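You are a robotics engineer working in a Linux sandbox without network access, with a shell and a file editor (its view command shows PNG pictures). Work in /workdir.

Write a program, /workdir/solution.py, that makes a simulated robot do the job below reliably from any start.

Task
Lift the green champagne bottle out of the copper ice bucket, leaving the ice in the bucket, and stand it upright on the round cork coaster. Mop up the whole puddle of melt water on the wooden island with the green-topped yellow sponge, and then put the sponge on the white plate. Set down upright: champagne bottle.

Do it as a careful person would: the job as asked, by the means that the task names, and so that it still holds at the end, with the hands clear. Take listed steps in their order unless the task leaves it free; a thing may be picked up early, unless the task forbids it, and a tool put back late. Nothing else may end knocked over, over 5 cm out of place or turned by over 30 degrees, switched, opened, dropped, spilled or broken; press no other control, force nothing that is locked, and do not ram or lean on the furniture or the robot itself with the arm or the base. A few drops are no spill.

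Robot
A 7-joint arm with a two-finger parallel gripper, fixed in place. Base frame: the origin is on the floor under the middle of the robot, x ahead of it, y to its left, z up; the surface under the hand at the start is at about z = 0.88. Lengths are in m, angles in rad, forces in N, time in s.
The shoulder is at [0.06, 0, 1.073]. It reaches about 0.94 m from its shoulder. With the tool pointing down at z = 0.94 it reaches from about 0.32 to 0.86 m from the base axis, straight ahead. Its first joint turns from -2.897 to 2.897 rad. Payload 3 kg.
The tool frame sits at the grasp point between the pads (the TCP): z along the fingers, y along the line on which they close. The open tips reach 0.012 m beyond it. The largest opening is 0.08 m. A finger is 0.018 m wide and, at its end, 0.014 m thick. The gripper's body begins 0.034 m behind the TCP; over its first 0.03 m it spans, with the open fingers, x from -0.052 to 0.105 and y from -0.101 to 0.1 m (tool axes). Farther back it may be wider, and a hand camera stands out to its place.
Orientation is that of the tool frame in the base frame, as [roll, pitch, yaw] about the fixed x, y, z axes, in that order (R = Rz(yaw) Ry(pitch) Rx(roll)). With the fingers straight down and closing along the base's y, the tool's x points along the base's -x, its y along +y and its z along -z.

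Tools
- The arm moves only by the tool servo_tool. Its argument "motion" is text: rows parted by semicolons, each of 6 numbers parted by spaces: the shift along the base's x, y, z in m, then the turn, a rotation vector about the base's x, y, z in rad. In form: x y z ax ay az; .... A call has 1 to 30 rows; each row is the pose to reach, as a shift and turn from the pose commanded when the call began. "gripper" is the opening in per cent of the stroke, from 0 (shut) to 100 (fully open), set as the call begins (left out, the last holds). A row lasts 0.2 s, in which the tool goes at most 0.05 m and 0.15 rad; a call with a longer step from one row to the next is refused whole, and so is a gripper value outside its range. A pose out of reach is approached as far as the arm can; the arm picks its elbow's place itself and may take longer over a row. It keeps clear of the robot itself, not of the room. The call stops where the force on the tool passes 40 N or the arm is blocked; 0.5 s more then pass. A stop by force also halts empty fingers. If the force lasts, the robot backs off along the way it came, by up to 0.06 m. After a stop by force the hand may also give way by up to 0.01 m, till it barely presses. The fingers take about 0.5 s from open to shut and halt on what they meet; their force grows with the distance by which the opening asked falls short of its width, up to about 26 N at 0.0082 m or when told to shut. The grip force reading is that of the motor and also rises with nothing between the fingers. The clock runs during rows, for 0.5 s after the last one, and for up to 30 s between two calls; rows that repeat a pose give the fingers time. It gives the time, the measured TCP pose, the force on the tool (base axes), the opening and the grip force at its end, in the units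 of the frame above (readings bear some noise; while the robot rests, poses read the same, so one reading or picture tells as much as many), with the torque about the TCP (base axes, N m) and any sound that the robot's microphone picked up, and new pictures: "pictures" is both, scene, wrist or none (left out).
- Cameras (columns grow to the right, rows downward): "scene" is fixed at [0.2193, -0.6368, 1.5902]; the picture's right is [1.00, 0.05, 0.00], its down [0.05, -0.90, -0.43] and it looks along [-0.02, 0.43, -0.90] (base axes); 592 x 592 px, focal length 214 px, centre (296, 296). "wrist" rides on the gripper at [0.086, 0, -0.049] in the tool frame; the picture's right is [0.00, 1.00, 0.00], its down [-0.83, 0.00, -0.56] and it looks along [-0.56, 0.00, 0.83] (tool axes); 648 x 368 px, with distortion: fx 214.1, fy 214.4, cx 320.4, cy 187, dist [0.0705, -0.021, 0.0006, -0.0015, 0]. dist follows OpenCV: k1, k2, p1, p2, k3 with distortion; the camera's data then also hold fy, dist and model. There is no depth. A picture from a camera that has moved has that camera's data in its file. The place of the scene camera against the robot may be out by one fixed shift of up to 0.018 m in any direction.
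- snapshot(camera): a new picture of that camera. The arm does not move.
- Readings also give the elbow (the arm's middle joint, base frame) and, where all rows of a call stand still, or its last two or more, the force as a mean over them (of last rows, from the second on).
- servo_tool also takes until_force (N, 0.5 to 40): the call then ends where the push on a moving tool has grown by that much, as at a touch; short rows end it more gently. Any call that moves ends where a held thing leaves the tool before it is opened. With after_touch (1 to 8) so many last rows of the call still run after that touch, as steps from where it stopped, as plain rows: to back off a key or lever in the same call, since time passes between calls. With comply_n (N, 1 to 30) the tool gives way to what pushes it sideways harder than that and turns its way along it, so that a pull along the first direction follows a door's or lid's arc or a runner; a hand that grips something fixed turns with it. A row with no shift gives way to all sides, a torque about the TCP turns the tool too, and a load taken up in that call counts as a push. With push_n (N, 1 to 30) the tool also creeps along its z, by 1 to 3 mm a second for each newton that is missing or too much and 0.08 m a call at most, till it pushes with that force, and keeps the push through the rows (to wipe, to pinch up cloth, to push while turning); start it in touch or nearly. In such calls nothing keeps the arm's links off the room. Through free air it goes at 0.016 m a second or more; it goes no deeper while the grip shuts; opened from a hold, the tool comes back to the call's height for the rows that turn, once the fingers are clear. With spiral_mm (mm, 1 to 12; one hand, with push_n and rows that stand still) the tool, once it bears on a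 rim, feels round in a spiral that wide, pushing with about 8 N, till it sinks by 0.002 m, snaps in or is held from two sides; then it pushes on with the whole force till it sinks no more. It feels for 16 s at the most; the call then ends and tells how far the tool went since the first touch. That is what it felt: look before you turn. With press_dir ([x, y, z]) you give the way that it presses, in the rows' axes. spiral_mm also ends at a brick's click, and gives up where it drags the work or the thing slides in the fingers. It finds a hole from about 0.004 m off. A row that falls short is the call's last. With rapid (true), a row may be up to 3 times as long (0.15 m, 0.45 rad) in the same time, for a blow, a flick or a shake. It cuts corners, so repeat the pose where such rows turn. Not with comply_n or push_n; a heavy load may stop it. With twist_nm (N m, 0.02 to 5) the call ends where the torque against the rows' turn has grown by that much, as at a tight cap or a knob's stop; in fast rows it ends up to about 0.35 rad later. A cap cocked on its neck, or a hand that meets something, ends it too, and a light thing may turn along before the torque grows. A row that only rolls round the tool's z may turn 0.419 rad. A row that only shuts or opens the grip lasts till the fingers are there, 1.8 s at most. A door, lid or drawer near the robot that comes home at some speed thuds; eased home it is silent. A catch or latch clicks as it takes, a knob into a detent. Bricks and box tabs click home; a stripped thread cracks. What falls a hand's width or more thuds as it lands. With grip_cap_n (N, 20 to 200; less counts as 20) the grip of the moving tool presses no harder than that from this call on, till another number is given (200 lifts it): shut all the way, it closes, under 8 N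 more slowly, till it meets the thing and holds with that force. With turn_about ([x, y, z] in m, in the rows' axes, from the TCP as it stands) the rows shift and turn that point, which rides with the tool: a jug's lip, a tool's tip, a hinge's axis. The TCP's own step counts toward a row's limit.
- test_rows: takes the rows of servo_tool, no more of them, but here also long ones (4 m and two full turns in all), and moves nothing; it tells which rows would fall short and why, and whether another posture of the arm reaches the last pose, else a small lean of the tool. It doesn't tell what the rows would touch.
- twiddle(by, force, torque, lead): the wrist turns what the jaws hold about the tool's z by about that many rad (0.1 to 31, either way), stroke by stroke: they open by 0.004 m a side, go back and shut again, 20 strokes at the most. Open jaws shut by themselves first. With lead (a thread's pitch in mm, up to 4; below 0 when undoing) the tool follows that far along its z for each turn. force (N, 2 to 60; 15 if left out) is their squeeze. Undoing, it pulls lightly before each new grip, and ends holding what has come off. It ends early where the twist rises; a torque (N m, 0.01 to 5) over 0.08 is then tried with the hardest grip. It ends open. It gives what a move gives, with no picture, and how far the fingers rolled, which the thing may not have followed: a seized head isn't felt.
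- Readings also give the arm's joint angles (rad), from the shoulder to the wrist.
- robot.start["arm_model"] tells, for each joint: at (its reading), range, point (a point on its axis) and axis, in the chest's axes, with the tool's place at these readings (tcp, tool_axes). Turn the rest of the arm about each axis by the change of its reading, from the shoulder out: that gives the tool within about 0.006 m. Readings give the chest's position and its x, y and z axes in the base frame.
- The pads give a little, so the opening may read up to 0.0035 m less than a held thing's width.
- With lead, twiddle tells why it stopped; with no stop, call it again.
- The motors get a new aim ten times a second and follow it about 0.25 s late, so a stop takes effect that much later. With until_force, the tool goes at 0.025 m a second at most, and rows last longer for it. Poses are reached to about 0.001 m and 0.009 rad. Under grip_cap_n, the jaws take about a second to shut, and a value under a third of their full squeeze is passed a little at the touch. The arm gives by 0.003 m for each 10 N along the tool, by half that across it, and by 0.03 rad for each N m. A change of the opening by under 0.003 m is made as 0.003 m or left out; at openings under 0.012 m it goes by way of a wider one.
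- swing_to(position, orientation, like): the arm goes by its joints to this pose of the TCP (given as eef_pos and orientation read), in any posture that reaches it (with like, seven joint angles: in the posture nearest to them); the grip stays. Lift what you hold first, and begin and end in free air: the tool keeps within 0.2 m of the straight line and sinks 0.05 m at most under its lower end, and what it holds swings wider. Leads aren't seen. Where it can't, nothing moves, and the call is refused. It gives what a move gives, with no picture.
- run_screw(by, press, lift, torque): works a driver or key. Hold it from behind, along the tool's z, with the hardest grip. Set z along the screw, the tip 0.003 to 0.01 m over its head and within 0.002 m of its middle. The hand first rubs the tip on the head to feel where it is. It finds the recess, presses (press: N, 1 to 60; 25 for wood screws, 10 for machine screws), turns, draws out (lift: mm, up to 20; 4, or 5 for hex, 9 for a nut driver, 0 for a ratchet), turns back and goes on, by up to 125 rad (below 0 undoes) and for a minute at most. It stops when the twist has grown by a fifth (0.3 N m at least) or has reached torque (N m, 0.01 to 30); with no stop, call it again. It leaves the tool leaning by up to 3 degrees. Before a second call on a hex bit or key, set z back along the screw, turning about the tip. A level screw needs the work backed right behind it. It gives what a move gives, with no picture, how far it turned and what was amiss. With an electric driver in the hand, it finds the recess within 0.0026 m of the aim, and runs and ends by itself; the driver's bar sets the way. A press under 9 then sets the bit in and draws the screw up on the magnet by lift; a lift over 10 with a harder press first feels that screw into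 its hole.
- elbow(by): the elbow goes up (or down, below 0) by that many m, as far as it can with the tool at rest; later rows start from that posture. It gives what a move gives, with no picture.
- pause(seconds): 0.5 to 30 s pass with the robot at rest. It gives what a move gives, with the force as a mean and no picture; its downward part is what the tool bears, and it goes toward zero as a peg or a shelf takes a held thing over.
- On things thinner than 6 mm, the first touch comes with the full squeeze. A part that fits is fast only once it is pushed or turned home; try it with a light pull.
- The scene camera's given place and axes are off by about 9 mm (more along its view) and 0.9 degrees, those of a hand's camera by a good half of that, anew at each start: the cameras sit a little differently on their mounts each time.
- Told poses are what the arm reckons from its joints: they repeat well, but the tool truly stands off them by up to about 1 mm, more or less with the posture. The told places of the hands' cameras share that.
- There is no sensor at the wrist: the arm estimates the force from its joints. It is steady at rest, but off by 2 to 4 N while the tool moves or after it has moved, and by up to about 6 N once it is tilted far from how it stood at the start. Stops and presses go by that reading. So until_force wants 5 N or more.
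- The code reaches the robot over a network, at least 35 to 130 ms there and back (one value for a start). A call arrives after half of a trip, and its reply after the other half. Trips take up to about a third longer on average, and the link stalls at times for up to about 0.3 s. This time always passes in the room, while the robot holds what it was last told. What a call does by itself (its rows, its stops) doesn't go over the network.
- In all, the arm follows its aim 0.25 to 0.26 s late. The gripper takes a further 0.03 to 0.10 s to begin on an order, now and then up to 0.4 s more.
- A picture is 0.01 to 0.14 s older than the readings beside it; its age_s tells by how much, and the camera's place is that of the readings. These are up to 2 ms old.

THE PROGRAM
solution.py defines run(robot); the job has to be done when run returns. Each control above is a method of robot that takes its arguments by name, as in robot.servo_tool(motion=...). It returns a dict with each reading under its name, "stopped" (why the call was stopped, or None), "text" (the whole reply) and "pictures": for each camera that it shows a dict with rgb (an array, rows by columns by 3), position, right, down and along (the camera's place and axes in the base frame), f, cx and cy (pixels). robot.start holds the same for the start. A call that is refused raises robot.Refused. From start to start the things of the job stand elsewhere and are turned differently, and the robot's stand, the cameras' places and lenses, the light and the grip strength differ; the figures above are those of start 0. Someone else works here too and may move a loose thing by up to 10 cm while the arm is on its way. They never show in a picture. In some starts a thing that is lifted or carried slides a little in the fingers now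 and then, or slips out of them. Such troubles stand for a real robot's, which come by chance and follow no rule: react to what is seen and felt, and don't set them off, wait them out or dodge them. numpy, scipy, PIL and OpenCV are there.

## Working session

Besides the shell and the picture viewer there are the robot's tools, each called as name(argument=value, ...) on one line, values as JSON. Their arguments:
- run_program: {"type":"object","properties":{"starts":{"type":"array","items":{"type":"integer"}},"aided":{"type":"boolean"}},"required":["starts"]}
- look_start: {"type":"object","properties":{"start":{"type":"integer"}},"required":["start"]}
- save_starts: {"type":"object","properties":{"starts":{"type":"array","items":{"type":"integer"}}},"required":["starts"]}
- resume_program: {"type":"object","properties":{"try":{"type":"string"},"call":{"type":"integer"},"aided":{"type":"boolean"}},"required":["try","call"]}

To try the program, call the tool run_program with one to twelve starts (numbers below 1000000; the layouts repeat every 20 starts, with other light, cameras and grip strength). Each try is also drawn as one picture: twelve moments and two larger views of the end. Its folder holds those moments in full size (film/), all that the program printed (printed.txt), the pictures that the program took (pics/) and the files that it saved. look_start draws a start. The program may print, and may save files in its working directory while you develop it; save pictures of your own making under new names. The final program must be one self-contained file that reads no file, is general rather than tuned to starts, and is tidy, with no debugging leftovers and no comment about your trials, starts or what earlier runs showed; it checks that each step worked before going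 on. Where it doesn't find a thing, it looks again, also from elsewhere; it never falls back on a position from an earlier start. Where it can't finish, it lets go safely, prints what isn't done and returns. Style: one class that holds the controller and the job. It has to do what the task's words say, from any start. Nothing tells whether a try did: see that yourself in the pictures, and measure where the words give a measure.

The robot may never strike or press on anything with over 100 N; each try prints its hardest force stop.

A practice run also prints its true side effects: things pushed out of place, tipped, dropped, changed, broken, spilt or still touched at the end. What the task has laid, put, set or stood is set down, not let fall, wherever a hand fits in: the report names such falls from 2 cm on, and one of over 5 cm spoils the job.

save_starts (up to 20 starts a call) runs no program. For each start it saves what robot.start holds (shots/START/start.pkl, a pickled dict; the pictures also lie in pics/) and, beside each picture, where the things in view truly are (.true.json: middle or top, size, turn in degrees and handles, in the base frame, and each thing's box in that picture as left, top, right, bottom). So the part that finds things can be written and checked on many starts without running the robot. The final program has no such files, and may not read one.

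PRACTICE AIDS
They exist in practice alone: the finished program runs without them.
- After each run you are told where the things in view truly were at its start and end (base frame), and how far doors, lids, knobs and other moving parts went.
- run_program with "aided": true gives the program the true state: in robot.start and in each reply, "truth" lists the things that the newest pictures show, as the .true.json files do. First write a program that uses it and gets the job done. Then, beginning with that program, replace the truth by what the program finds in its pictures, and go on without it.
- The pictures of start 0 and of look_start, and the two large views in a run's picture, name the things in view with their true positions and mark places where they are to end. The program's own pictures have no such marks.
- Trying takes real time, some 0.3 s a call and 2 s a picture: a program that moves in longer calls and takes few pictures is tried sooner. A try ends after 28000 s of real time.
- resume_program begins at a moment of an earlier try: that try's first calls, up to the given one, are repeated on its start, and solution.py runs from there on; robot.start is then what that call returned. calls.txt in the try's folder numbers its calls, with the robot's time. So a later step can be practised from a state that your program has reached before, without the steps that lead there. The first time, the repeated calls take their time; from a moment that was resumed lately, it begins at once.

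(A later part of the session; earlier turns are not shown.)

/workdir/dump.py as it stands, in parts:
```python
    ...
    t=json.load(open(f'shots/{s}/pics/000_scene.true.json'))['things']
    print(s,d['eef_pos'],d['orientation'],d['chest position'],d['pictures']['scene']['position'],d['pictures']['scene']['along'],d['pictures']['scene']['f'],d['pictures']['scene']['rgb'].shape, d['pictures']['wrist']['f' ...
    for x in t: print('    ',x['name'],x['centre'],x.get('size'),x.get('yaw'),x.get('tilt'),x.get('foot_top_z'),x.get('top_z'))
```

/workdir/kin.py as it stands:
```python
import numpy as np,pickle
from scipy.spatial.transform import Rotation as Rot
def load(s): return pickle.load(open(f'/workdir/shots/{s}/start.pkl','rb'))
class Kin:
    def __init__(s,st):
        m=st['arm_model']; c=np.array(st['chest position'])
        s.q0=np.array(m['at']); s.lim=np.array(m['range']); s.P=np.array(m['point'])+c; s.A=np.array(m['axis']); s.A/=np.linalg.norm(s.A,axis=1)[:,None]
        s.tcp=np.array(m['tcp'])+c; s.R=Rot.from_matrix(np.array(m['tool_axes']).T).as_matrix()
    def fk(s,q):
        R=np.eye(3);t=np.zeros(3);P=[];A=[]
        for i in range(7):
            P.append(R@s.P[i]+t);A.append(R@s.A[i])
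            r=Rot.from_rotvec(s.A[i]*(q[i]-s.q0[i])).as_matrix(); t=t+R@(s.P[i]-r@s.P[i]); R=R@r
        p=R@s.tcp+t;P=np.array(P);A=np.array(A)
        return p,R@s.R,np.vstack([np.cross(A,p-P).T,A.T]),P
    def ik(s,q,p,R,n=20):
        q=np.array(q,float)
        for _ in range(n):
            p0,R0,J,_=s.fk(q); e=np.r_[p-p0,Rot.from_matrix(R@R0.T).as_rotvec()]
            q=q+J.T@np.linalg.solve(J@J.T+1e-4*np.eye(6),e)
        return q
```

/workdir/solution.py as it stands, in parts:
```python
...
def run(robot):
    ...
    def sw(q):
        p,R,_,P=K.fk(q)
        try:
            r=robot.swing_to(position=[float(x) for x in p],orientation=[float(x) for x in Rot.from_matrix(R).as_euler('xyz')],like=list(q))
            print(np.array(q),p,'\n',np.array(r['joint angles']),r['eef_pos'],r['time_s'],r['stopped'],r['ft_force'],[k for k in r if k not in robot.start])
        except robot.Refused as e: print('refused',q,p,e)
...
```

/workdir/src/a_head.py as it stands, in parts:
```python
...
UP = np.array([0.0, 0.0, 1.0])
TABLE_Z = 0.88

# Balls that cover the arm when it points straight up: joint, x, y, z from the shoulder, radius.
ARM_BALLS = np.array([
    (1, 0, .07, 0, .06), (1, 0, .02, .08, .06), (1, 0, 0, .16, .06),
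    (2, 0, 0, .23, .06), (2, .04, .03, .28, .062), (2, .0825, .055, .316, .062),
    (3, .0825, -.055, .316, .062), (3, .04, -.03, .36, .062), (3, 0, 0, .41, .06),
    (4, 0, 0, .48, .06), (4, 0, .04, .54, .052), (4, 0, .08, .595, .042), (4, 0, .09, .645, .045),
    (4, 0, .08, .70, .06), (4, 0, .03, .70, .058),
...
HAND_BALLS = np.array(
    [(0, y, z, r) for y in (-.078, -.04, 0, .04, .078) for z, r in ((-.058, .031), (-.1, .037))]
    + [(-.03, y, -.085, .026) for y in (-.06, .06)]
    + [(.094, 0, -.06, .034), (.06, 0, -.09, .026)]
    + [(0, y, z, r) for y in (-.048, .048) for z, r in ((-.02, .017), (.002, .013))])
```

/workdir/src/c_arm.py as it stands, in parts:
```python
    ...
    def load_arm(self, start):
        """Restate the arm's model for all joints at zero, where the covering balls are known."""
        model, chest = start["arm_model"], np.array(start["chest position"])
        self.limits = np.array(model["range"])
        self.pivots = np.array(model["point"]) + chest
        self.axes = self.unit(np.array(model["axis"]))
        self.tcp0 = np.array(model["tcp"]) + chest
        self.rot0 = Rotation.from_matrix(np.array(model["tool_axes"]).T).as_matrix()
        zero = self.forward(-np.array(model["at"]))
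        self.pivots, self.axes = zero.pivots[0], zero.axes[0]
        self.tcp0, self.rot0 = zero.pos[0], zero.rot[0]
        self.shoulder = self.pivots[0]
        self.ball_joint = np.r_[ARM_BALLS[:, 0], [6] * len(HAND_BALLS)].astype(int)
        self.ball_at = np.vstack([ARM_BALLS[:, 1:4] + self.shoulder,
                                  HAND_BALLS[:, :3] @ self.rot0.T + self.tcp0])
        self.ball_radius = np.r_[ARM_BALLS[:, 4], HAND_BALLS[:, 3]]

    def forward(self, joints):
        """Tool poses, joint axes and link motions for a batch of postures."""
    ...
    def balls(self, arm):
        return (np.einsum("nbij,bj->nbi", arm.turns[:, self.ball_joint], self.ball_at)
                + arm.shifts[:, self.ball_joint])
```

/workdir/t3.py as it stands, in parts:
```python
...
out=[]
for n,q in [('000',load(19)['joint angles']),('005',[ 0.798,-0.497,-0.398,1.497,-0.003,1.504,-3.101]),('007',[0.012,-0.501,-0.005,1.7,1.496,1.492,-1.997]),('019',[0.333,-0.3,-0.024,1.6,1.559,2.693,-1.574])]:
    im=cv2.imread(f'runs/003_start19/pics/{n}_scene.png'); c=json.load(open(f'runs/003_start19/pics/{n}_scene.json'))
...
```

View /workdir/pics/a.png

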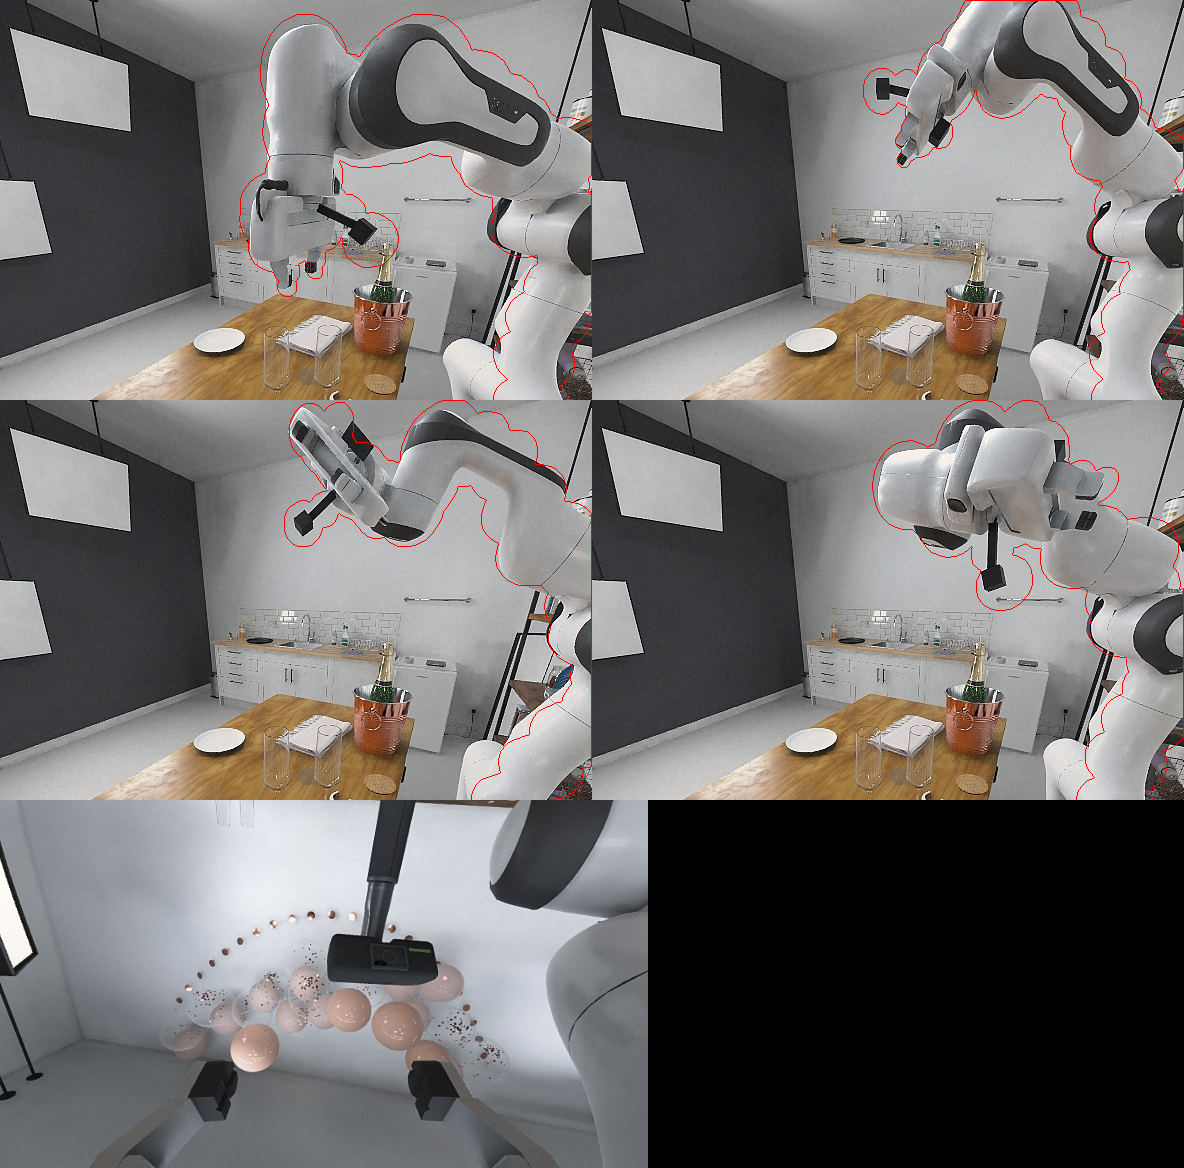

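```bash
cd /workdir; cat >> src/a_head.py <<'E'
# Balls that cover the robot's own camera mast, in the base frame: x, y, z, radius.
MAST_BALLS = np.array([(-.175, .165, z, .05) for z in np.arange(1.1, 1.5, .06)]
                      + [(-.13, y, 1.55, .075) for y in (.09, .155, .22)])
E
cat > src/b_base.py <<'E'


class ChampagneJob:
    """Finds the things on the island, plans the arm's way round them and does the job."""

    def __init__(self, robot):
        self.robot = robot
        self.random = np.random.default_rng(0)
        self.load_arm(robot.start)
        self.note(robot.start)

    # ------------------------------------------------------------------ geometry

    @staticmethod
    def unit(vectors):
        return vectors / (np.linalg.norm(vectors, axis=-1, keepdims=True) + 1e-12)

    @staticmethod
    def aim(heading, tilt):
        """Tool axes for fingers tilted from straight down towards a heading, the camera ahead."""
        heading, tilt = np.broadcast_arrays(heading, tilt)
        ch, sh, ct, st = np.cos(heading), np.sin(heading), np.cos(tilt), np.sin(tilt)
        return np.stack([np.stack([ct * ch, sh, st * ch], -1),
                         np.stack([ct * sh, -ch, st * sh], -1),
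                         np.stack([st, 0 * st, -ct], -1)], -2)

    @staticmethod
    def turn_between(rot_from, rot_to):
        return Rotation.from_matrix(rot_to @ np.swapaxes(rot_from, -1, -2)).as_rotvec()

    def bearing(self, point):
        return np.arctan2(point[1] - self.shoulder[1], point[0] - self.shoulder[0])
E
cat >> src/c_arm.py <<'E'

    def solve(self, joints, pos, rot, rounds=3):
        """Damped least squares from a batch of postures; also tells which ones arrived."""
        joints = np.array(joints, float)
        for done in range(rounds + 1):
            arm = self.forward(joints)
            error = np.hstack([pos - arm.pos, 0.3 * self.turn_between(arm.rot, rot)])
            if done == rounds:
                return joints, np.linalg.norm(error, axis=1) < 0.002
            jac = np.dstack([np.cross(arm.axes, arm.pos[:, None] - arm.pivots), 0.3 * arm.axes])
            gram = jac.transpose(0, 2, 1) @ jac + 1e-4 * np.eye(6)
            step = (jac @ np.linalg.solve(gram, error[..., None]))[..., 0]
            step /= np.maximum(1, np.abs(step).max(1, keepdims=True) / 0.4)
            joints = np.clip(joints + step, *self.limits.T)

    @staticmethod
    def gap(centres, radii, posts):
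        """Least distance from balls (..., n, 3) to upright cylinders (x, y, radius, top)."""
        least = np.full(centres.shape[:-2], 1.0)
        for x, y, radius, top in posts:
            side = np.hypot(centres[..., 0] - x, centres[..., 1] - y) - radius
            over = centres[..., 2] - top
            away = np.where((side > 0) & (over > 0), np.hypot(side, over), np.maximum(side, over))
            least = np.minimum(least, (away - radii).min(-1))
        return least

    def leeway(self, joints, posts, arm=None):
        """Room (m) that postures leave to the posts, the island, the robot and the joint stops."""
        centres, radii = self.balls(arm or self.forward(joints)), self.ball_radius
        outer, inner, links = self.ball_joint >= 5, self.ball_joint <= 2, len(ARM_BALLS)

        def between(first, first_radii, second, second_radii):
            square = ((first ** 2).sum(-1)[..., None] + (second ** 2).sum(-1)[..., None, :]
                      - 2 * first @ np.swapaxes(second, -1, -2))
            return (np.sqrt(np.abs(square)) - first_radii[:, None] - second_radii).min((-1, -2))

        trunk = (*self.shoulder[:2], 0.12, self.shoulder[2] + 0.05)
        stops = np.minimum(joints - self.limits[:, 0], self.limits[:, 1] - joints).min(-1)
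        return np.min([
            self.gap(centres, radii, posts),
            (centres[:, :links, 2] - radii[:links]).min(1) - TABLE_Z,
            self.gap(centres[:, outer], radii[outer], [trunk]),
            between(centres[:, outer], radii[outer], centres[:, inner], radii[inner]),
            between(centres, radii, MAST_BALLS[:, :3], MAST_BALLS[:, 3]),
            np.atleast_1d(0.01 + 0.15 * stops)], 0)

    # ------------------------------------------------------------------ planning

    def postures(self, pos, rot):
        """One elbow-up posture from a random seed for each tool pose, and which ones are valid."""
        seeds = self.random.uniform(*self.limits.T, (len(rot), 7))
        swivel = self.random.normal(0, 0.5, len(rot))
        seeds[:, 0] = self.bearing(np.atleast_2d(pos).T) + swivel
        seeds[:, 1] = self.random.uniform(-0.6, 0.9, len(rot))
        seeds[:, 2] = -swivel
        seeds[:, 3] = 1.8
        joints, valid = self.solve(seeds, pos, rot, 22)
        return joints, valid & (np.abs(joints[:, 2]) < 1.6)

    def follow(self, joints, path, posts):
        """Trace straight tool moves from a batch of postures: end postures and least leeway."""
        arm = self.forward(joints)
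        pos, rot, least = arm.pos, arm.rot, self.leeway(joints, posts, arm)
        for goal_pos, goal_rot in path:
            shift, turn = goal_pos - pos, self.turn_between(rot, goal_rot)
            count = int(max(np.linalg.norm(shift, axis=1).max() / 0.04,
                            np.linalg.norm(turn, axis=1).max() / 0.2)) + 1
            for _ in range(count):
                pos, rot = pos + shift / count, Rotation.from_rotvec(turn / count).as_matrix() @ rot
                joints, arrived = self.solve(joints, pos, rot, 2)
                least = np.minimum(least, np.where(arrived, self.leeway(joints, posts), -1))
        return joints, least

    def route(self, goal, posts, laden=False):
        """Postures to pass on a clear way to a goal posture, or None. A load is kept low."""
        ends = np.array([self.joints, goal])
        count, parts = 90, np.linspace(0, 1, 14)[1:, None]

        def rate(vias):
            nodes = np.concatenate([np.tile(ends[0], (len(vias), 1, 1)), vias,
                                    np.tile(ends[1], (len(vias), 1, 1))], 1)
            legs = np.diff(nodes, axis=1)
            joints = (nodes[:, :-1, None] + legs[:, :, None] * parts).reshape(-1, 7)
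            arm = self.forward(joints)
            room = self.travel_room(joints, posts, laden, arm).reshape(len(vias), -1)
            tool = arm.pos.reshape(len(vias), -1, 3)
            cost = (0.3 * np.linalg.norm(legs, axis=2).sum(1)
                    + np.linalg.norm(np.diff(tool, axis=1), axis=2).sum(1)
                    + 40 * np.maximum(0.06 - room, 0).mean(1)
                    + 200 * np.maximum(wanted - room.min(1), 0)
                    + (8 * tool[..., 2].mean(1) if laden else 0))
            best = cost.argmin()
            return vias[best], room[best].min()

        wanted = min(0.045, self.travel_room(ends, posts, laden, self.forward(ends)).min() - 0.002)
        direct = ends[0] + np.array([[[1 / 3], [2 / 3]]]) * (ends[1] - ends[0])
        if rate(direct)[1] >= wanted:
            return [goal]
        for attempt in range(4):
            share = np.sort(self.random.uniform(-0.25, 1.25, (4 * count, 2)).clip(0, 1)).reshape(-1, 1)
            vias = ends[0] + share * (ends[1] - ends[0])
            vias += self.random.normal(0, 0.2 * attempt, vias.shape)
            arm = self.forward(vias)
            lift = self.random.normal(0, 0.05, arm.pos.shape)
            lift[:, 2] += np.repeat(self.random.uniform(-0.05, 0.35, 4 * count), 2)
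            best, room = rate(self.solve(vias, arm.pos + lift, arm.rot, 5)[0].reshape(-1, 2, 7))
            for spread in (0.2, 0.15, 0.1, 0.1, 0.06, 0.04):
                noise = self.random.normal(0, spread, (count, 2, 7))
                noise *= self.random.random((count, 2, 7)) < 0.4
                noise[0] = 0
                best, room = rate(np.clip(best + noise, *self.limits.T))
            if room >= min(wanted - 0.004, 0.025):
                return [*best, goal]
        return None

    def travel_room(self, joints, posts, laden, arm):
        """Leeway under way, where the hand and the sponge also pass over the flat things."""
        hand = self.balls(arm)[:, len(ARM_BALLS):, 2] - HAND_BALLS[:, 3]
        room = np.minimum(self.leeway(joints, posts, arm), hand.min(1) - TABLE_Z - 0.03)
        return np.minimum(room, self.gap(arm.pos[:, None], 0.06, posts)) if laden else room

    # ------------------------------------------------------------------ moving

    def note(self, reply):
        """Take over the readings of a reply."""
        self.reply = reply
        self.pos = np.array(reply["eef_pos"])
        self.rot = Rotation.from_euler("xyz", reply["orientation"]).as_matrix()
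        self.joints = np.array(reply["joint angles"])
        self.force = np.array(reply["ft_force"])
        self.width = reply["gripper_width"]
        self.stopped = reply["stopped"]
        self.trace(reply)  # DEV

    def send(self, rows, **options):
        motion = "; ".join(" ".join(f"{value:.5f}" for value in row) for row in rows)
        self.note(self.robot.servo_tool(motion=motion, **options))
        return not self.stopped

    def glide(self, pos, rot=None, speed=0.15, **options):
        """Move the tool along a straight line, easing in and out. True unless it was stopped."""
        rot = self.rot if rot is None else rot
        while True:
            move = np.r_[pos - self.pos, self.turn_between(self.rot, rot)]
            seconds = max(np.linalg.norm(move[:3]) / speed, np.linalg.norm(move[3:]) / 0.45)
            count = int(seconds / 0.2) + 2
            time = np.linspace(0, 1, min(count, 29) + 1)[1:]
            share = np.r_[time * time * (3 - 2 * time), 1] * min(1, 29 / count)
            before = self.joints
            if not self.send(share[:, None] * move, **options):
                return False
            if count <= 29 or np.abs(self.joints - before).max() < 0.02:
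                return True

    def grip(self, opening, **options):
        """Set the jaws' opening (m) and give them time to get there."""
        self.send(np.zeros((5, 6)), gripper=float(np.clip(opening / 0.08, 0, 1) * 100), **options)

    def swing(self, goal, posts, laden=False):
        """Go to a posture by the joints, round the posts. True once it is there."""
        for _ in range(3):
            way = self.route(goal, posts, laden)
            if way is None:
                return False
            try:
                for node in way:
                    hops = int(np.abs((node - self.joints) * [1, 1, 1, 1, .7, .7, .3]).max() / 0.7) + 1
                    for joints in np.linspace(self.joints, node, hops + 1)[1:]:
                        arm = self.forward(joints)
                        self.note(self.robot.swing_to(
                            position=arm.pos[0].tolist(), like=joints.tolist(),
                            orientation=Rotation.from_matrix(arm.rot[0]).as_euler("xyz").tolist()))
                        if self.stopped:
                            return False
                return True
            except self.robot.Refused as refusal:
                print("REFUSED", joints, refusal)  # DEV
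                continue
        return False
E
python - <<'E'
s=open('/workdir/src/c_arm.py').read()
s=s.replace('''        self.limits = np.array(model["range"])
''','''        self.limits = np.array(model["range"])
        self.limits[3, 0] = ELBOW_STRAIGHT
''')
open('/workdir/src/c_arm.py','w').write(s)
s=open('/workdir/src/a_head.py').read()
s=s.replace('TABLE_Z = 0.88\n','TABLE_Z = 0.88\nELBOW_STRAIGHT = 0.47\n')
open('/workdir/src/a_head.py','w').write(s)
E
cat > layouts.py <<'E'
import json,numpy as np
def layout(s):
    t=json.load(open(f'/workdir/shots/{s%20}/pics/000_scene.true.json'))['things']
    T={x['name']:x for x in t}
    b=T['champagne bottle']; a=np.radians(b['yaw']-90); R=np.array([[np.cos(a),-np.sin(a)],[np.sin(a),np.cos(a)]]); o=np.array(b['centre'][:2])
    w=lambda x,y:o+R@[x,y]
    c=np.array(T['sponge']['corners'])[:,:2]; e=[c[1]-c[0],c[2]-c[1]]; e=max(e,key=np.linalg.norm)
    return dict(bottle=o,bucket=w(.002,-.003),coaster=np.array(T['coaster']['centre'][:2]),sponge=np.array(T['sponge']['centre'][:2]),sponge_yaw=np.arctan2(e[1],e[0]),plate=np.array(T['side plate']['centre'][:2]),flutes=[w(.031,.505),w(.132,.567)],puddle=w(.16,.315),cutter=w(.04,.388),w=w,R=R)
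E
cat > t4.py <<'E'
import time
from kin import load
from layouts import layout
exec(''.join(open(f'src/{n}.py').read() for n in ['a_head','b_base','c_arm'])+'    def trace(self,r): pass\n')
np.set_printoptions(precision=2,suppress=True,linewidth=170)
j=ChampagneJob(SimpleNamespace(start=load(2)))
print('mast',j.leeway(np.array([[2.5, -0.12, -0.6, 1.386, -0.096, 1.833, 1.5],[ 1.055,-0.095,0.688,1.384,0.062,1.83,1.5]]),[]))
for s in range(20):
    j=ChampagneJob(SimpleNamespace(start=load(s))); L=layout(s); t0=time.time()
    posts=[(*f,.04,1.166) for f in L['flutes']]+[(*L['bucket'],.114,1.105),(*L['bucket'],.135,1.075)]
    for tilt in (1.25,1.45):
        n=600; head=j.random.uniform(-np.pi,np.pi,n); rot=j.aim(head,tilt); g=np.r_[L['bottle'],1.228]
        q,ok=j.postures(g,rot); ok&=j.leeway(q,posts)>.02; q,head,rot=q[ok],head[ok],rot[ok]
        pre,l0=j.follow(q,[(g-.12*rot[:,:,2],rot)],posts)
        up,l1=j.follow(q,[(g+.18*UP,rot)],posts); l=np.minimum(l0,l1)
        i=np.repeat(np.argsort(-l)[:60],9); c=np.r_[L['coaster'],1.144]
        h2=head[i]+np.tile(np.linspace(-1.4,1.4,9),len(i)//9)+j.bearing(c)-j.bearing(g); r2=j.aim(h2,tilt)
        e,l2=j.follow(up[i],[(np.r_[c[:2],1.408],r2),(c,r2)],posts)
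        e2,l3=j.follow(e,[(c-.06*r2[:,:,2],r2)],posts)
        l=np.min([l[i],l2,l3],0); k=l.argmax()
        print(s,tilt,ok.sum(),'%.3f'%l[k],'rel head %.2f %.2f'%(head[i[k]]-j.bearing(g),h2[k]-j.bearing(c)),q[i[k]],e[k],'%.1f'%(time.time()-t0))
E
python t4.py
```

```text
mast [-0.05 -0.05]
0 1.25 245 0.050 rel head 4.82 4.12 [-0.91  0.02 -0.42  1.91 -1.17  1.69 -1.14] [-0.77 -0.11 -0.26  2.19 -0.65  2.16 -0.56] 0.6
0 1.45 216 0.040 rel head -1.16 -2.21 [-1.75 -0.14  0.39  2.18 -1.44  1.44 -1.1 ] [-1.71  0.01  0.67  2.15 -0.69  2.29 -0.55] 1.1
1 1.25 300 0.058 rel head 1.86 1.16 [ 1.12 -0.19 -1.17  1.99  0.86  1.96  1.03] [ 1.12 -0.61 -0.25  2.72  1.15  1.37  1.07] 0.6
1 1.45 300 0.041 rel head 1.58 1.58 [ 0.71 -0.27 -0.83  2.22  1.09  1.8   1.07] [ 1.11 -0.23 -0.3   2.45  1.06  1.88  0.81] 1.2
2 1.25 191 0.065 rel head -0.95 -2.35 [ 0.6   0.16  0.18  1.78 -1.41  1.1  -1.32] [ 0.83  0.3   0.29  1.68 -0.67  2.31 -0.56] 0.5
2 1.45 160 0.069 rel head 0.30 1.00 [ 0.95  0.04 -0.39  1.93  2.27  0.41  0.8 ] [ 1.08 -0.5  -0.65  2.63  1.41  1.1   0.93] 1.1
3 1.25 219 0.058 rel head -1.14 -2.19 [ 0.82  0.01  0.13  1.95 -1.32  1.32 -1.24] [ 1.01  0.22  0.31  1.8  -0.76  2.2  -0.65] 0.5
3 1.45 198 0.053 rel head -1.13 -2.18 [ 0.13  0.05  0.86  2.   -1.54  1.44 -1.12] [ 0.46  0.51  1.04  1.74 -0.99  2.55 -0.48] 1.1
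4 1.25 204 0.062 rel head -1.34 -2.39 [ 0.36  0.18 -0.2   1.73 -1.21  1.52 -1.24] [ 0.58  0.17 -0.15  1.85 -0.56  2.25 -0.56] 0.5
4 1.45 186 0.053 rel head 1.02 1.02 [ 0.07  0.02 -0.49  2.01  1.59  1.28  1.13] [ 0.11 -0.58 -0.42  2.75  1.39  1.23  0.95] 1.0
5 1.25 191 0.060 rel head -0.74 -0.04 [ 1.12  0.09 -0.44  1.88 -1.46  0.79 -1.34] [ 1.45 -0.58 -0.71  2.56 -2.51  0.3  -0.94] 0.5
5 1.45 160 0.055 rel head 0.30 0.65 [ 0.95  0.04 -0.39  1.93  2.27  0.41  0.8 ] [ 1.14 -0.48 -0.51  2.63  1.86  0.74  0.77] 1.1
6 1.25 200 0.067 rel head -1.16 -2.21 [ 0.43  0.15  0.49  1.79 -1.37  1.39 -1.26] [ 0.71  0.43  0.68  1.58 -0.89  2.35 -0.6 ] 0.6
6 1.45 186 0.059 rel head -1.61 -2.31 [ 0.69  0.5   0.37  1.39 -1.47  2.   -1.2 ] [ 0.88  0.54  0.49  1.46 -0.93  2.53 -0.62] 1.1
7 1.25 271 0.059 rel head -1.92 -2.27 [-0.78  0.18  0.29  1.68 -1.01  2.14 -0.97] [-0.58 -0.07  0.43  2.13 -0.58  2.17 -0.56] 0.6
7 1.45 272 0.053 rel head -1.26 -2.31 [-1.   -0.22  0.48  2.25 -1.34  1.52 -1.09] [-0.97  0.09  0.86  2.08 -0.65  2.36 -0.47] 1.1
8 1.25 219 0.066 rel head -1.14 -2.19 [ 0.54  0.01  0.41  1.94 -1.32  1.33 -1.24] [ 0.77  0.34  0.63  1.69 -0.83  2.29 -0.6 ] 0.6
8 1.45 198 0.059 rel head -1.13 -2.18 [ 0.13  0.05  0.86  2.   -1.54  1.44 -1.12] [ 0.51  0.61  1.07  1.64 -1.08  2.62 -0.48] 1.1
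9 1.25 160 0.056 rel head -0.87 -2.27 [-1.14  0.14  0.32  1.81 -1.46  1.01 -1.33] [-0.84  0.45  0.57  1.53 -0.84  2.37 -0.59] 0.6
9 1.45 170 0.064 rel head 0.52 0.87 [-1.44  0.05  0.35  1.95  1.97  0.62  1.  ] [-1.31 -0.35  0.27  2.58  1.75  1.29  0.91] 1.1
10 1.25 200 0.065 rel head -1.31 -2.36 [ 0.72  0.23  0.22  1.67 -1.29  1.54 -1.24] [ 0.92  0.17  0.24  1.85 -0.61  2.26 -0.53] 0.5
10 1.45 186 0.062 rel head 1.15 1.15 [ 0.73  0.17 -0.46  1.84  1.56  1.47  1.15] [ 0.76 -0.46 -0.41  2.66  1.31  1.41  0.93] 1.0
11 1.25 271 0.073 rel head -1.97 -2.32 [-0.53  0.21  0.    1.64 -0.95  2.15 -0.97] [-0.25  0.1   0.18  1.94 -0.6   2.23 -0.55] 0.5
11 1.45 272 0.064 rel head -1.32 -2.37 [-0.16 -0.16 -0.28  2.2  -1.4   1.72 -1.06] [-0.03  0.21 -0.05  1.89 -0.64  2.37 -0.56] 1.1
12 1.25 184 0.064 rel head -1.15 -0.10 [ 1.29  0.39 -0.53  1.52 -1.13  1.19 -1.38] [ 1.61 -0.4  -0.76  2.41 -2.5   0.32 -0.84] 0.6
12 1.45 150 0.065 rel head 0.73 0.38 [ 0.71  0.17 -0.24  1.82  1.79  0.91  1.13] [ 0.85 -0.31 -0.05  2.5   2.35  0.64  0.6 ] 1.1
13 1.25 193 0.071 rel head 0.05 0.40 [ 2.35 -0.85 -1.45  1.98 -2.07  0.45 -1.83] [ 2.29 -1.2  -1.38  2.5  -2.12  0.24 -2.17] 0.6
13 1.45 172 0.064 rel head 0.99 0.64 [ 1.38  0.29 -1.08  1.85  1.78  1.42  1.18] [ 1.82 -0.57 -0.85  2.55  1.86  0.54  0.67] 1.2
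14 1.25 177 0.077 rel head 1.27 1.62 [ 0.19  0.35 -0.81  1.61  1.48  1.64  1.25] [ 0.38 -0.29 -0.6   2.38  0.9   1.7   0.92] 0.6
14 1.45 169 0.075 rel head 0.30 1.35 [ 0.41 -0.03 -0.58  2.    2.3   0.39  0.75] [ 0.66 -0.56 -0.9   2.6   1.03  1.38  1.  ] 1.2
15 1.25 193 0.064 rel head 1.17 1.17 [-1.07  0.14  0.59  1.82  1.24  1.29  1.27] [-1.14 -0.58  0.47  2.63  1.38  1.74  0.95] 0.6
15 1.45 177 0.058 rel head 1.12 1.12 [-0.01  0.13 -0.56  1.9   1.58  1.44  1.14] [-0.01 -0.56 -0.54  2.71  1.27  1.3   0.96] 1.1
16 1.25 193 0.055 rel head 1.32 0.97 [-1.21  0.27  0.76  1.71  1.1   1.39  1.29] [-1.28 -0.72  0.67  2.67  1.62  1.69  1.04] 0.5
16 1.45 176 0.050 rel head 0.57 0.92 [ 0.15 -0.11 -0.47  2.12  1.92  0.68  0.99] [ 0.22 -0.64 -0.6   2.74  1.43  0.96  0.95] 1.1
17 1.25 184 0.070 rel head -0.18 -0.18 [ 1.08  0.19 -0.6   1.74 -1.88 -0.   -1.15] [ 0.97 -0.4  -0.21  2.49 -2.46  0.28 -0.69] 0.6
17 1.45 151 0.064 rel head 1.01 0.66 [ 0.94  0.34 -0.65  1.68  1.74  1.36  1.21] [ 1.25 -0.43 -0.61  2.56  1.87  0.73  0.75] 1.2
18 1.25 191 0.065 rel head -0.38 -0.03 [ 1.39  0.06 -0.86  1.92 -1.68  0.31 -1.3 ] [ 1.65 -0.58 -0.88  2.5  -2.49  0.34 -1.02] 0.6
18 1.45 160 0.058 rel head 1.06 0.36 [ 0.89  0.28 -0.66  1.75  1.68  1.42  1.19] [ 1.05 -0.41 -0.29  2.57  2.38  0.56  0.51] 1.2
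19 1.25 271 0.062 rel head -1.78 -2.48 [-1.09  0.11  0.62  1.8  -1.07  2.04 -1.  ] [-0.97 -0.18  0.75  2.21 -0.4   2.21 -0.5 ] 0.5
19 1.45 272 0.054 rel head -1.44 -2.49 [-0.82 -0.08  0.35  2.11 -1.3   1.77 -1.06] [-0.78 -0.03  0.61  2.17 -0.46  2.37 -0.4 ] 1.1
```

```bash
cd /workdir; python - <<'E'
s=open('/workdir/src/a_head.py').read()
s=s.replace("(-.175, .165, z, .05)","(-.18, .17, z, .045)").replace("(-.13, y, 1.55, .075) for y in (.09, .155, .22)","(-.16, y, 1.56, .062) for y in (.09, .15, .21)")
open('/workdir/src/a_head.py','w').write(s)
E
cat > src/x_dev.py <<'E'

    # DEV-BEGIN
    def trace(self, reply):
        import pickle, sys, time
        self.calls = getattr(self, "calls", -1) + 1
        names = [sys._getframe(k).f_code.co_name for k in (2, 3, 4)]
        print(f"  [{self.calls}] t={reply['time_s']} cpu={time.process_time():.0f} {'<'.join(names)} p={reply['eef_pos']} F={reply['ft_force']} T={reply['torque']} w={self.width} g={reply['grasp_force']} q={np.round(self.joints, 2).tolist()}",
              reply["stopped"] or "", {k: v for k, v in reply.items() if k not in self.robot.start and not k.startswith("joints allow")} or "")
        if reply.get("pictures"):
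            pickle.dump(dict(reply), open(f"r{self.calls:03d}.pkl", "wb"))
    # DEV-END
E
cat > src/x_aided.py <<'E'

    def snap(self, which="both"):
        self.send(np.zeros((1, 6)), pictures=which)

    def goto(self, pos, rot, posts, laden=False):
        q, ok = self.postures(pos, np.tile(rot, (100, 1, 1)))
        l = np.where(ok, self.leeway(q, posts), -1)
        k = (np.minimum(l, .06) - .002 * np.abs(q - self.joints).sum(1)).argmax()
        print('goto', l[k], self.swing(q[k], posts, laden))

    def run(self):
        T = {x['name']: x for x in self.robot.start['truth']}
        def now():
            self.snap(); T.update({x['name']: x for x in self.reply['truth']})
            print({k: (v['centre'], v.get('tilt')) for k, v in T.items() if k in ('champagne bottle', 'foil hood', 'coaster', 'sponge', 'side plate')})
        b = T['champagne bottle']; a = np.radians(b['yaw'] - 90); R = np.array([[np.cos(a), -np.sin(a)], [np.sin(a), np.cos(a)]]); o = np.array(b['centre'][:2])
        w = lambda x, y: o + R @ [x, y]
        posts = [(*w(*f), .04, 1.166) for f in ((.031, .505), (.132, .567))] + [(*o, .117, 1.105), (*o, .135, 1.075)]
        bot = lambda p, z: [(*p[:2], .045, z + .19), (*p[:2], .026, z + .325)]
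        if self.pos[2] < 1.34: self.glide(np.r_[self.pos[:2], 1.345])
        a0 = self.bearing(w(.16, .315))
        for h in (a0 + .55, a0, a0 - .55):
            self.goto(np.r_[self.shoulder[:2] + .45 * np.array([np.cos(h), np.sin(h)]), 1.43], self.aim(h, .75), [(0, 0, 0.01, 0)] + posts + bot(o, .97)); self.snap('wrist')
        now()
        tilt = 1.3
        head = self.random.uniform(-np.pi, np.pi, 600); rot = self.aim(head, tilt); g = np.r_[T['champagne bottle']['centre'][:2], 1.228]
        q, ok = self.postures(g, rot); ok &= self.leeway(q, posts) > .02; q, head, rot = q[ok], head[ok], rot[ok]
        pre, l0 = self.follow(q, [(g - .12 * rot[:, :, 2], rot)], posts)
        up, l1 = self.follow(q, [(g + .18 * UP, rot)], posts); l = np.minimum(l0, l1)
        i = np.repeat(np.argsort(-l)[:60], 9); c = np.r_[T['coaster']['centre'][:2], 1.144]
        h2 = head[i] + np.tile(np.linspace(-1.4, 1.4, 9), len(i) // 9) + self.bearing(c) - self.bearing(g); r2 = self.aim(h2, tilt)
        e, l2 = self.follow(up[i], [(np.r_[c[:2], 1.408], r2), (c, r2)], posts)
        e2, l3 = self.follow(e, [(c - .06 * r2[:, :, 2], r2)], posts)
        l = np.min([l[i], l2, l3], 0); k = l.argmax(); print(l[k], q[i[k]], up[i[k]], e[k])
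        rot, r2 = rot[i[k]], r2[k]
        if not self.swing(pre[i[k]], posts + bot(o, .97)): return
        now(); self.glide(g - .06 * rot[:, 2], rot); now()
        g = np.r_[T['champagne bottle']['centre'][:2], 1.228]
        self.glide(g, rot, .06); now()
        self.grip(0); now()
        self.glide(g + .02 * UP, rot, .03); now()
        self.glide(g + .18 * UP, rot, .08); now()
        self.glide(np.r_[c[:2], 1.408], r2, .1); now()
        c = np.r_[T['coaster']['centre'][:2], 1.144]
        self.glide(c + .04 * UP, r2, .1); now()
        self.glide(c - .02 * UP, r2, .02, until_force=8); now()
        self.grip(.08); now()
        self.glide(c - .07 * r2[:, 2], r2, .06); now()
        posts += bot(c, .886)
        # sponge
        def sponge():
            s = T['sponge']; cs = np.array(s['corners'])[:, :2]; e = max([cs[1] - cs[0], cs[2] - cs[1]], key=np.linalg.norm)
            return np.r_[s['centre'][:2], .902], np.arctan2(e[1], e[0])
        s, yaw = sponge(); tilt = .55
        def best(p, head):
            rot = self.aim(head, tilt); q, ok = self.postures(p, rot); q, rot, head = q[ok], rot[ok], head[ok]
            pre, l = self.follow(q, [(p + .07 * UP, rot)], posts); k = (np.minimum(l, .05) - .002 * np.abs(pre - self.joints).sum(1)).argmax(); print('best', l[k], q[k]); return pre[k], rot[k], head[k]
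        pre, rot, h = best(s, yaw + np.pi * self.random.integers(0, 2, 300))
        if not self.swing(pre, posts): return
        now(); s, y2 = sponge(); rot = self.aim(h + (y2 - h + np.pi / 2) % np.pi - np.pi / 2, tilt)
        self.glide(s + .06 * UP, rot); self.glide(s, rot, .06); now()
        self.grip(0); now()
        self.glide(s + .07 * UP, rot); now()
        p = np.r_[w(.16, .315), .902]
        pre, rot, h = best(p, self.random.uniform(-np.pi, np.pi, 400))
        if not self.swing(pre, posts, True): return
        now()
        self.glide(p + .015 * UP, rot); self.glide(p - .01 * UP, rot, .02, until_force=6); now(); z = self.pos[2]
        self.glide(p + .08 * UP, rot); now()
        d = np.array([np.cos(h), np.sin(h), 0]); p[2] = z
        self.glide(p, rot, .05); self.glide(p + .03 * rot[:, 1], rot, .05); self.glide(p - .03 * rot[:, 1], rot, .05); now()
        self.glide(p + .08 * UP, rot); now()
        self.glide(p, rot, .05)
        for u, v in ((.02, .03), (.02, -.03), (-.02, -.03), (-.02, .03)): self.glide(p + u * d + v * rot[:, 1], rot, .05)
        self.glide(p + .08 * UP, rot); now()
        p = np.r_[T['side plate']['centre'][:2], .908]; h = self.bearing(p); p[:2] -= .02 * np.array([np.cos(h), np.sin(h)])
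        pre, rot, h = best(p, h + self.random.uniform(-.5, .5, 400))
        if not self.swing(pre, posts, True): return
        now(); self.glide(p + .02 * UP, rot); self.glide(p - .01 * UP, rot, .02, until_force=6); now()
        self.grip(.08); self.glide(p + .08 * UP, rot); now()
E
cat > src/z_tail.py <<'E'


def run(robot):
    ChampagneJob(robot).run()
E
cat src/{a_head,b_base,c_arm,x_dev,x_aided,z_tail}.py > solution.py
```

```text
(no output)
```

run_program(starts=[4], aided=true)

```text
start 4: the program ran to its end; ended at 123 s after 73 calls; force stops 0; side effects: flute tipped; harm booked: foil torn (champagne, law fizz: 0 to 1); flute was pushed out of place; picture: runs/004_start4/film.png
truly, at the start (base frame, m): champagne bottle middle [0.679, -0.085, 1.12], turned 135.0 degrees; coaster middle [0.455, 0.057, 0.883], turned -7.0 degrees; sponge middle [0.497, 0.535, 0.896]; side plate middle [0.701, 0.485, 0.89], turned 19.0 degrees; foil hood middle [0.682, -0.08, 1.273], turned 135.0 degrees; right bucket ring handle middle [0.603, 0.006, 1.033], turned to 0.1 degrees (shut 0.0, open 150.0); champagne flute middle [0.344, 0.294, 1.023], turned 135.0 degrees; copper ice bucket middle [0.683, -0.086, 0.993], turned 131.0 degrees; foil cutter jaw middle [0.404, 0.209, 0.886], turned to -0.0 degrees (shut 0.0, open 22.0); champagne flute middle [0.371, 0.409, 1.023], turned 135.0 degrees; foil cutter middle [0.433, 0.218, 0.886], turned -65.0 degrees
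truly, at the end (base frame, m): champagne bottle middle [0.447, 0.047, 1.036], turned 96.0 degrees; coaster middle [0.456, 0.056, 0.883], turned -7.0 degrees; sponge middle [0.685, 0.474, 0.903]; side plate middle [0.701, 0.485, 0.89], turned 19.0 degrees; foil cutter middle [0.433, 0.218, 0.886], turned -65.0 degrees; champagne flute middle [0.344, 0.294, 1.023], turned 135.0 degrees; fringed hand towel middle [0.817, 0.119, 0.893], its own corners [[1.003, 0.076, 0.882], [1.0, 0.072, 0.886], [0.987, 0.071, 0.894], [0.989, 0.072, 0.898]], 15% lying open; foil cutter jaw middle [0.404, 0.209, 0.886], turned to -0.0 degrees (shut 0.0, open 22.0); right island drawer middle [0.373, 0.338, 0.716], slid to 0.0 (shut 0.0, open 0.33)
truly, parts that move: right bucket ring handle turns from 0 (shut) to 150 (open) degrees: 0.1 at the start, 0.1 to 0.1 on the way, 0.1 at the end; foil cutter jaw turns from 0 (shut) to 22 (open) degrees: -0 at the start, -0 to -0 on the way, -0 at the end; left bucket ring handle turns from 0 (shut) to 150 (open) degrees: -0.1 at the start, -0.1 to -0.1 on the way, -0.1 at the end; right island drawer slides from 0 (shut) to 330 (open) mm: 0 at the start, 0 to 0 on the way, 0 at the end; left island drawer slides from 0 (shut) to 330 (open) mm: 0 at the start, 0 to 0 on the way, 0 at the end
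0.02, -0.09, 0.0] w=0.0212 g=19.7 q=[0.38, 0.61, 0.23, 1.35, -0.05, 1.22, -1.51]  
  [66] t=113.6 cpu=3 swing<run<run p=[0.6848, 0.4728, 0.978] F=[-1.4, -1.1, -1.0] T=[0.07, -0.31, -0.03] w=0.0212 g=19.7 q=[0.26, 0.67, 0.44, 1.61, -0.09, 0.4, -3.51]  
  [67] t=114.4 cpu=3 send<snap<now p=[0.6849, 0.4726, 0.9779] F=[-1.3, -1.0, -0.9] T=[0.07, -0.3, -0.03] w=0.0212 g=19.3 q=[0.27, 0.67, 0.43, 1.61, -0.09, 0.4, -3.51]  {'mean force': [-1.36, -1.06, -0.93]}
{'champagne bottle': ([0.447, 0.047, 1.036], 0), 'coaster': ([0.456, 0.056, 0.883], 0), 'sponge': ([0.685, 0.472, 0.967], None), 'side plate': ([0.701, 0.485, 0.89], 0), 'foil hood': ([0.452, 0.048, 1.19], 0)}
  [68] t=115.9 cpu=3 send<glide<run p=[0.6851, 0.4731, 0.9281] F=[-1.2, -0.5, 0.0] T=[0.01, -0.2, -0.16] w=0.0212 g=19.9 q=[0.19, 0.78, 0.52, 1.6, -0.31, 0.34, -3.38]  
  [69] t=118.0 cpu=3 send<glide<run p=[0.6855, 0.4731, 0.9117] F=[-0.9, -0.7, 3.2] T=[-0.04, -0.26, -0.09] w=0.0214 g=19.8 q=[0.2, 0.81, 0.51, 1.6, -0.32, 0.31, -3.38] stopped in row 7: the force on the tool changed by as much as was asked; the commanded pose now lies on the row's line, as far along as the tool got {'stopped in row 7': "the force on the tool changed by as much as was asked; the commanded pose now lies on the row's line, as far along as the tool got"}
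  [70] t=118.8 cpu=3 send<snap<now p=[0.6853, 0.4729, 0.9117] F=[-0.8, -0.6, 3.3] T=[-0.03, -0.26, -0.08] w=0.0214 g=20.4 q=[0.2, 0.81, 0.51, 1.6, -0.32, 0.31, -3.38]  {'mean force': [-0.9, -0.59, 3.27]}
{'champagne bottle': ([0.447, 0.047, 1.036], 0), 'coaster': ([0.456, 0.056, 0.883], 0), 'sponge': ([0.685, 0.472, 0.904], None), 'side plate': ([0.701, 0.485, 0.89], 0), 'foil hood': ([0.452, 0.048, 1.19], 0)}
  [71] t=120.9 cpu=3 send<grip<run p=[0.6851, 0.4727, 0.9112] F=[-1.0, -0.2, 0.2] T=[-0.08, -0.13, -0.19] w=0.08 g=0.0 q=[0.2, 0.81, 0.51, 1.6, -0.32, 0.31, -3.38]  {'mean force': [-0.89, -0.28, 0.68]}
  [72] t=122.5 cpu=3 send<glide<run p=[0.6846, 0.4731, 0.9879] F=[0.0, -1.0, -0.5] T=[0.15, -0.13, 0.07] w=0.08 g=0.1 q=[0.14, 0.7, 0.59, 1.6, -0.29, 0.44, -3.38]  
  [73] t=123.3 cpu=3 send<snap<now p=[0.6847, 0.4731, 0.9879] F=[0.0, -1.0, -0.5] T=[0.14, -0.13, 0.07] w=0.08 g=0.1 q=[0.14, 0.7, 0.58, 1.6, -0.29, 0.44, -3.38]  {'mean force': [0.03, -0.96, -0.48]}
{'champagne bottle': ([0.447, 0.047, 1.036], 0), 'coaster': ([0.456, 0.056, 0.883], 0), 'sponge': ([0.685, 0.474, 0.903], None), 'side plate': ([0.701, 0.485, 0.89], 0), 'foil hood': ([0.452, 0.048, 1.19], 0)}
```

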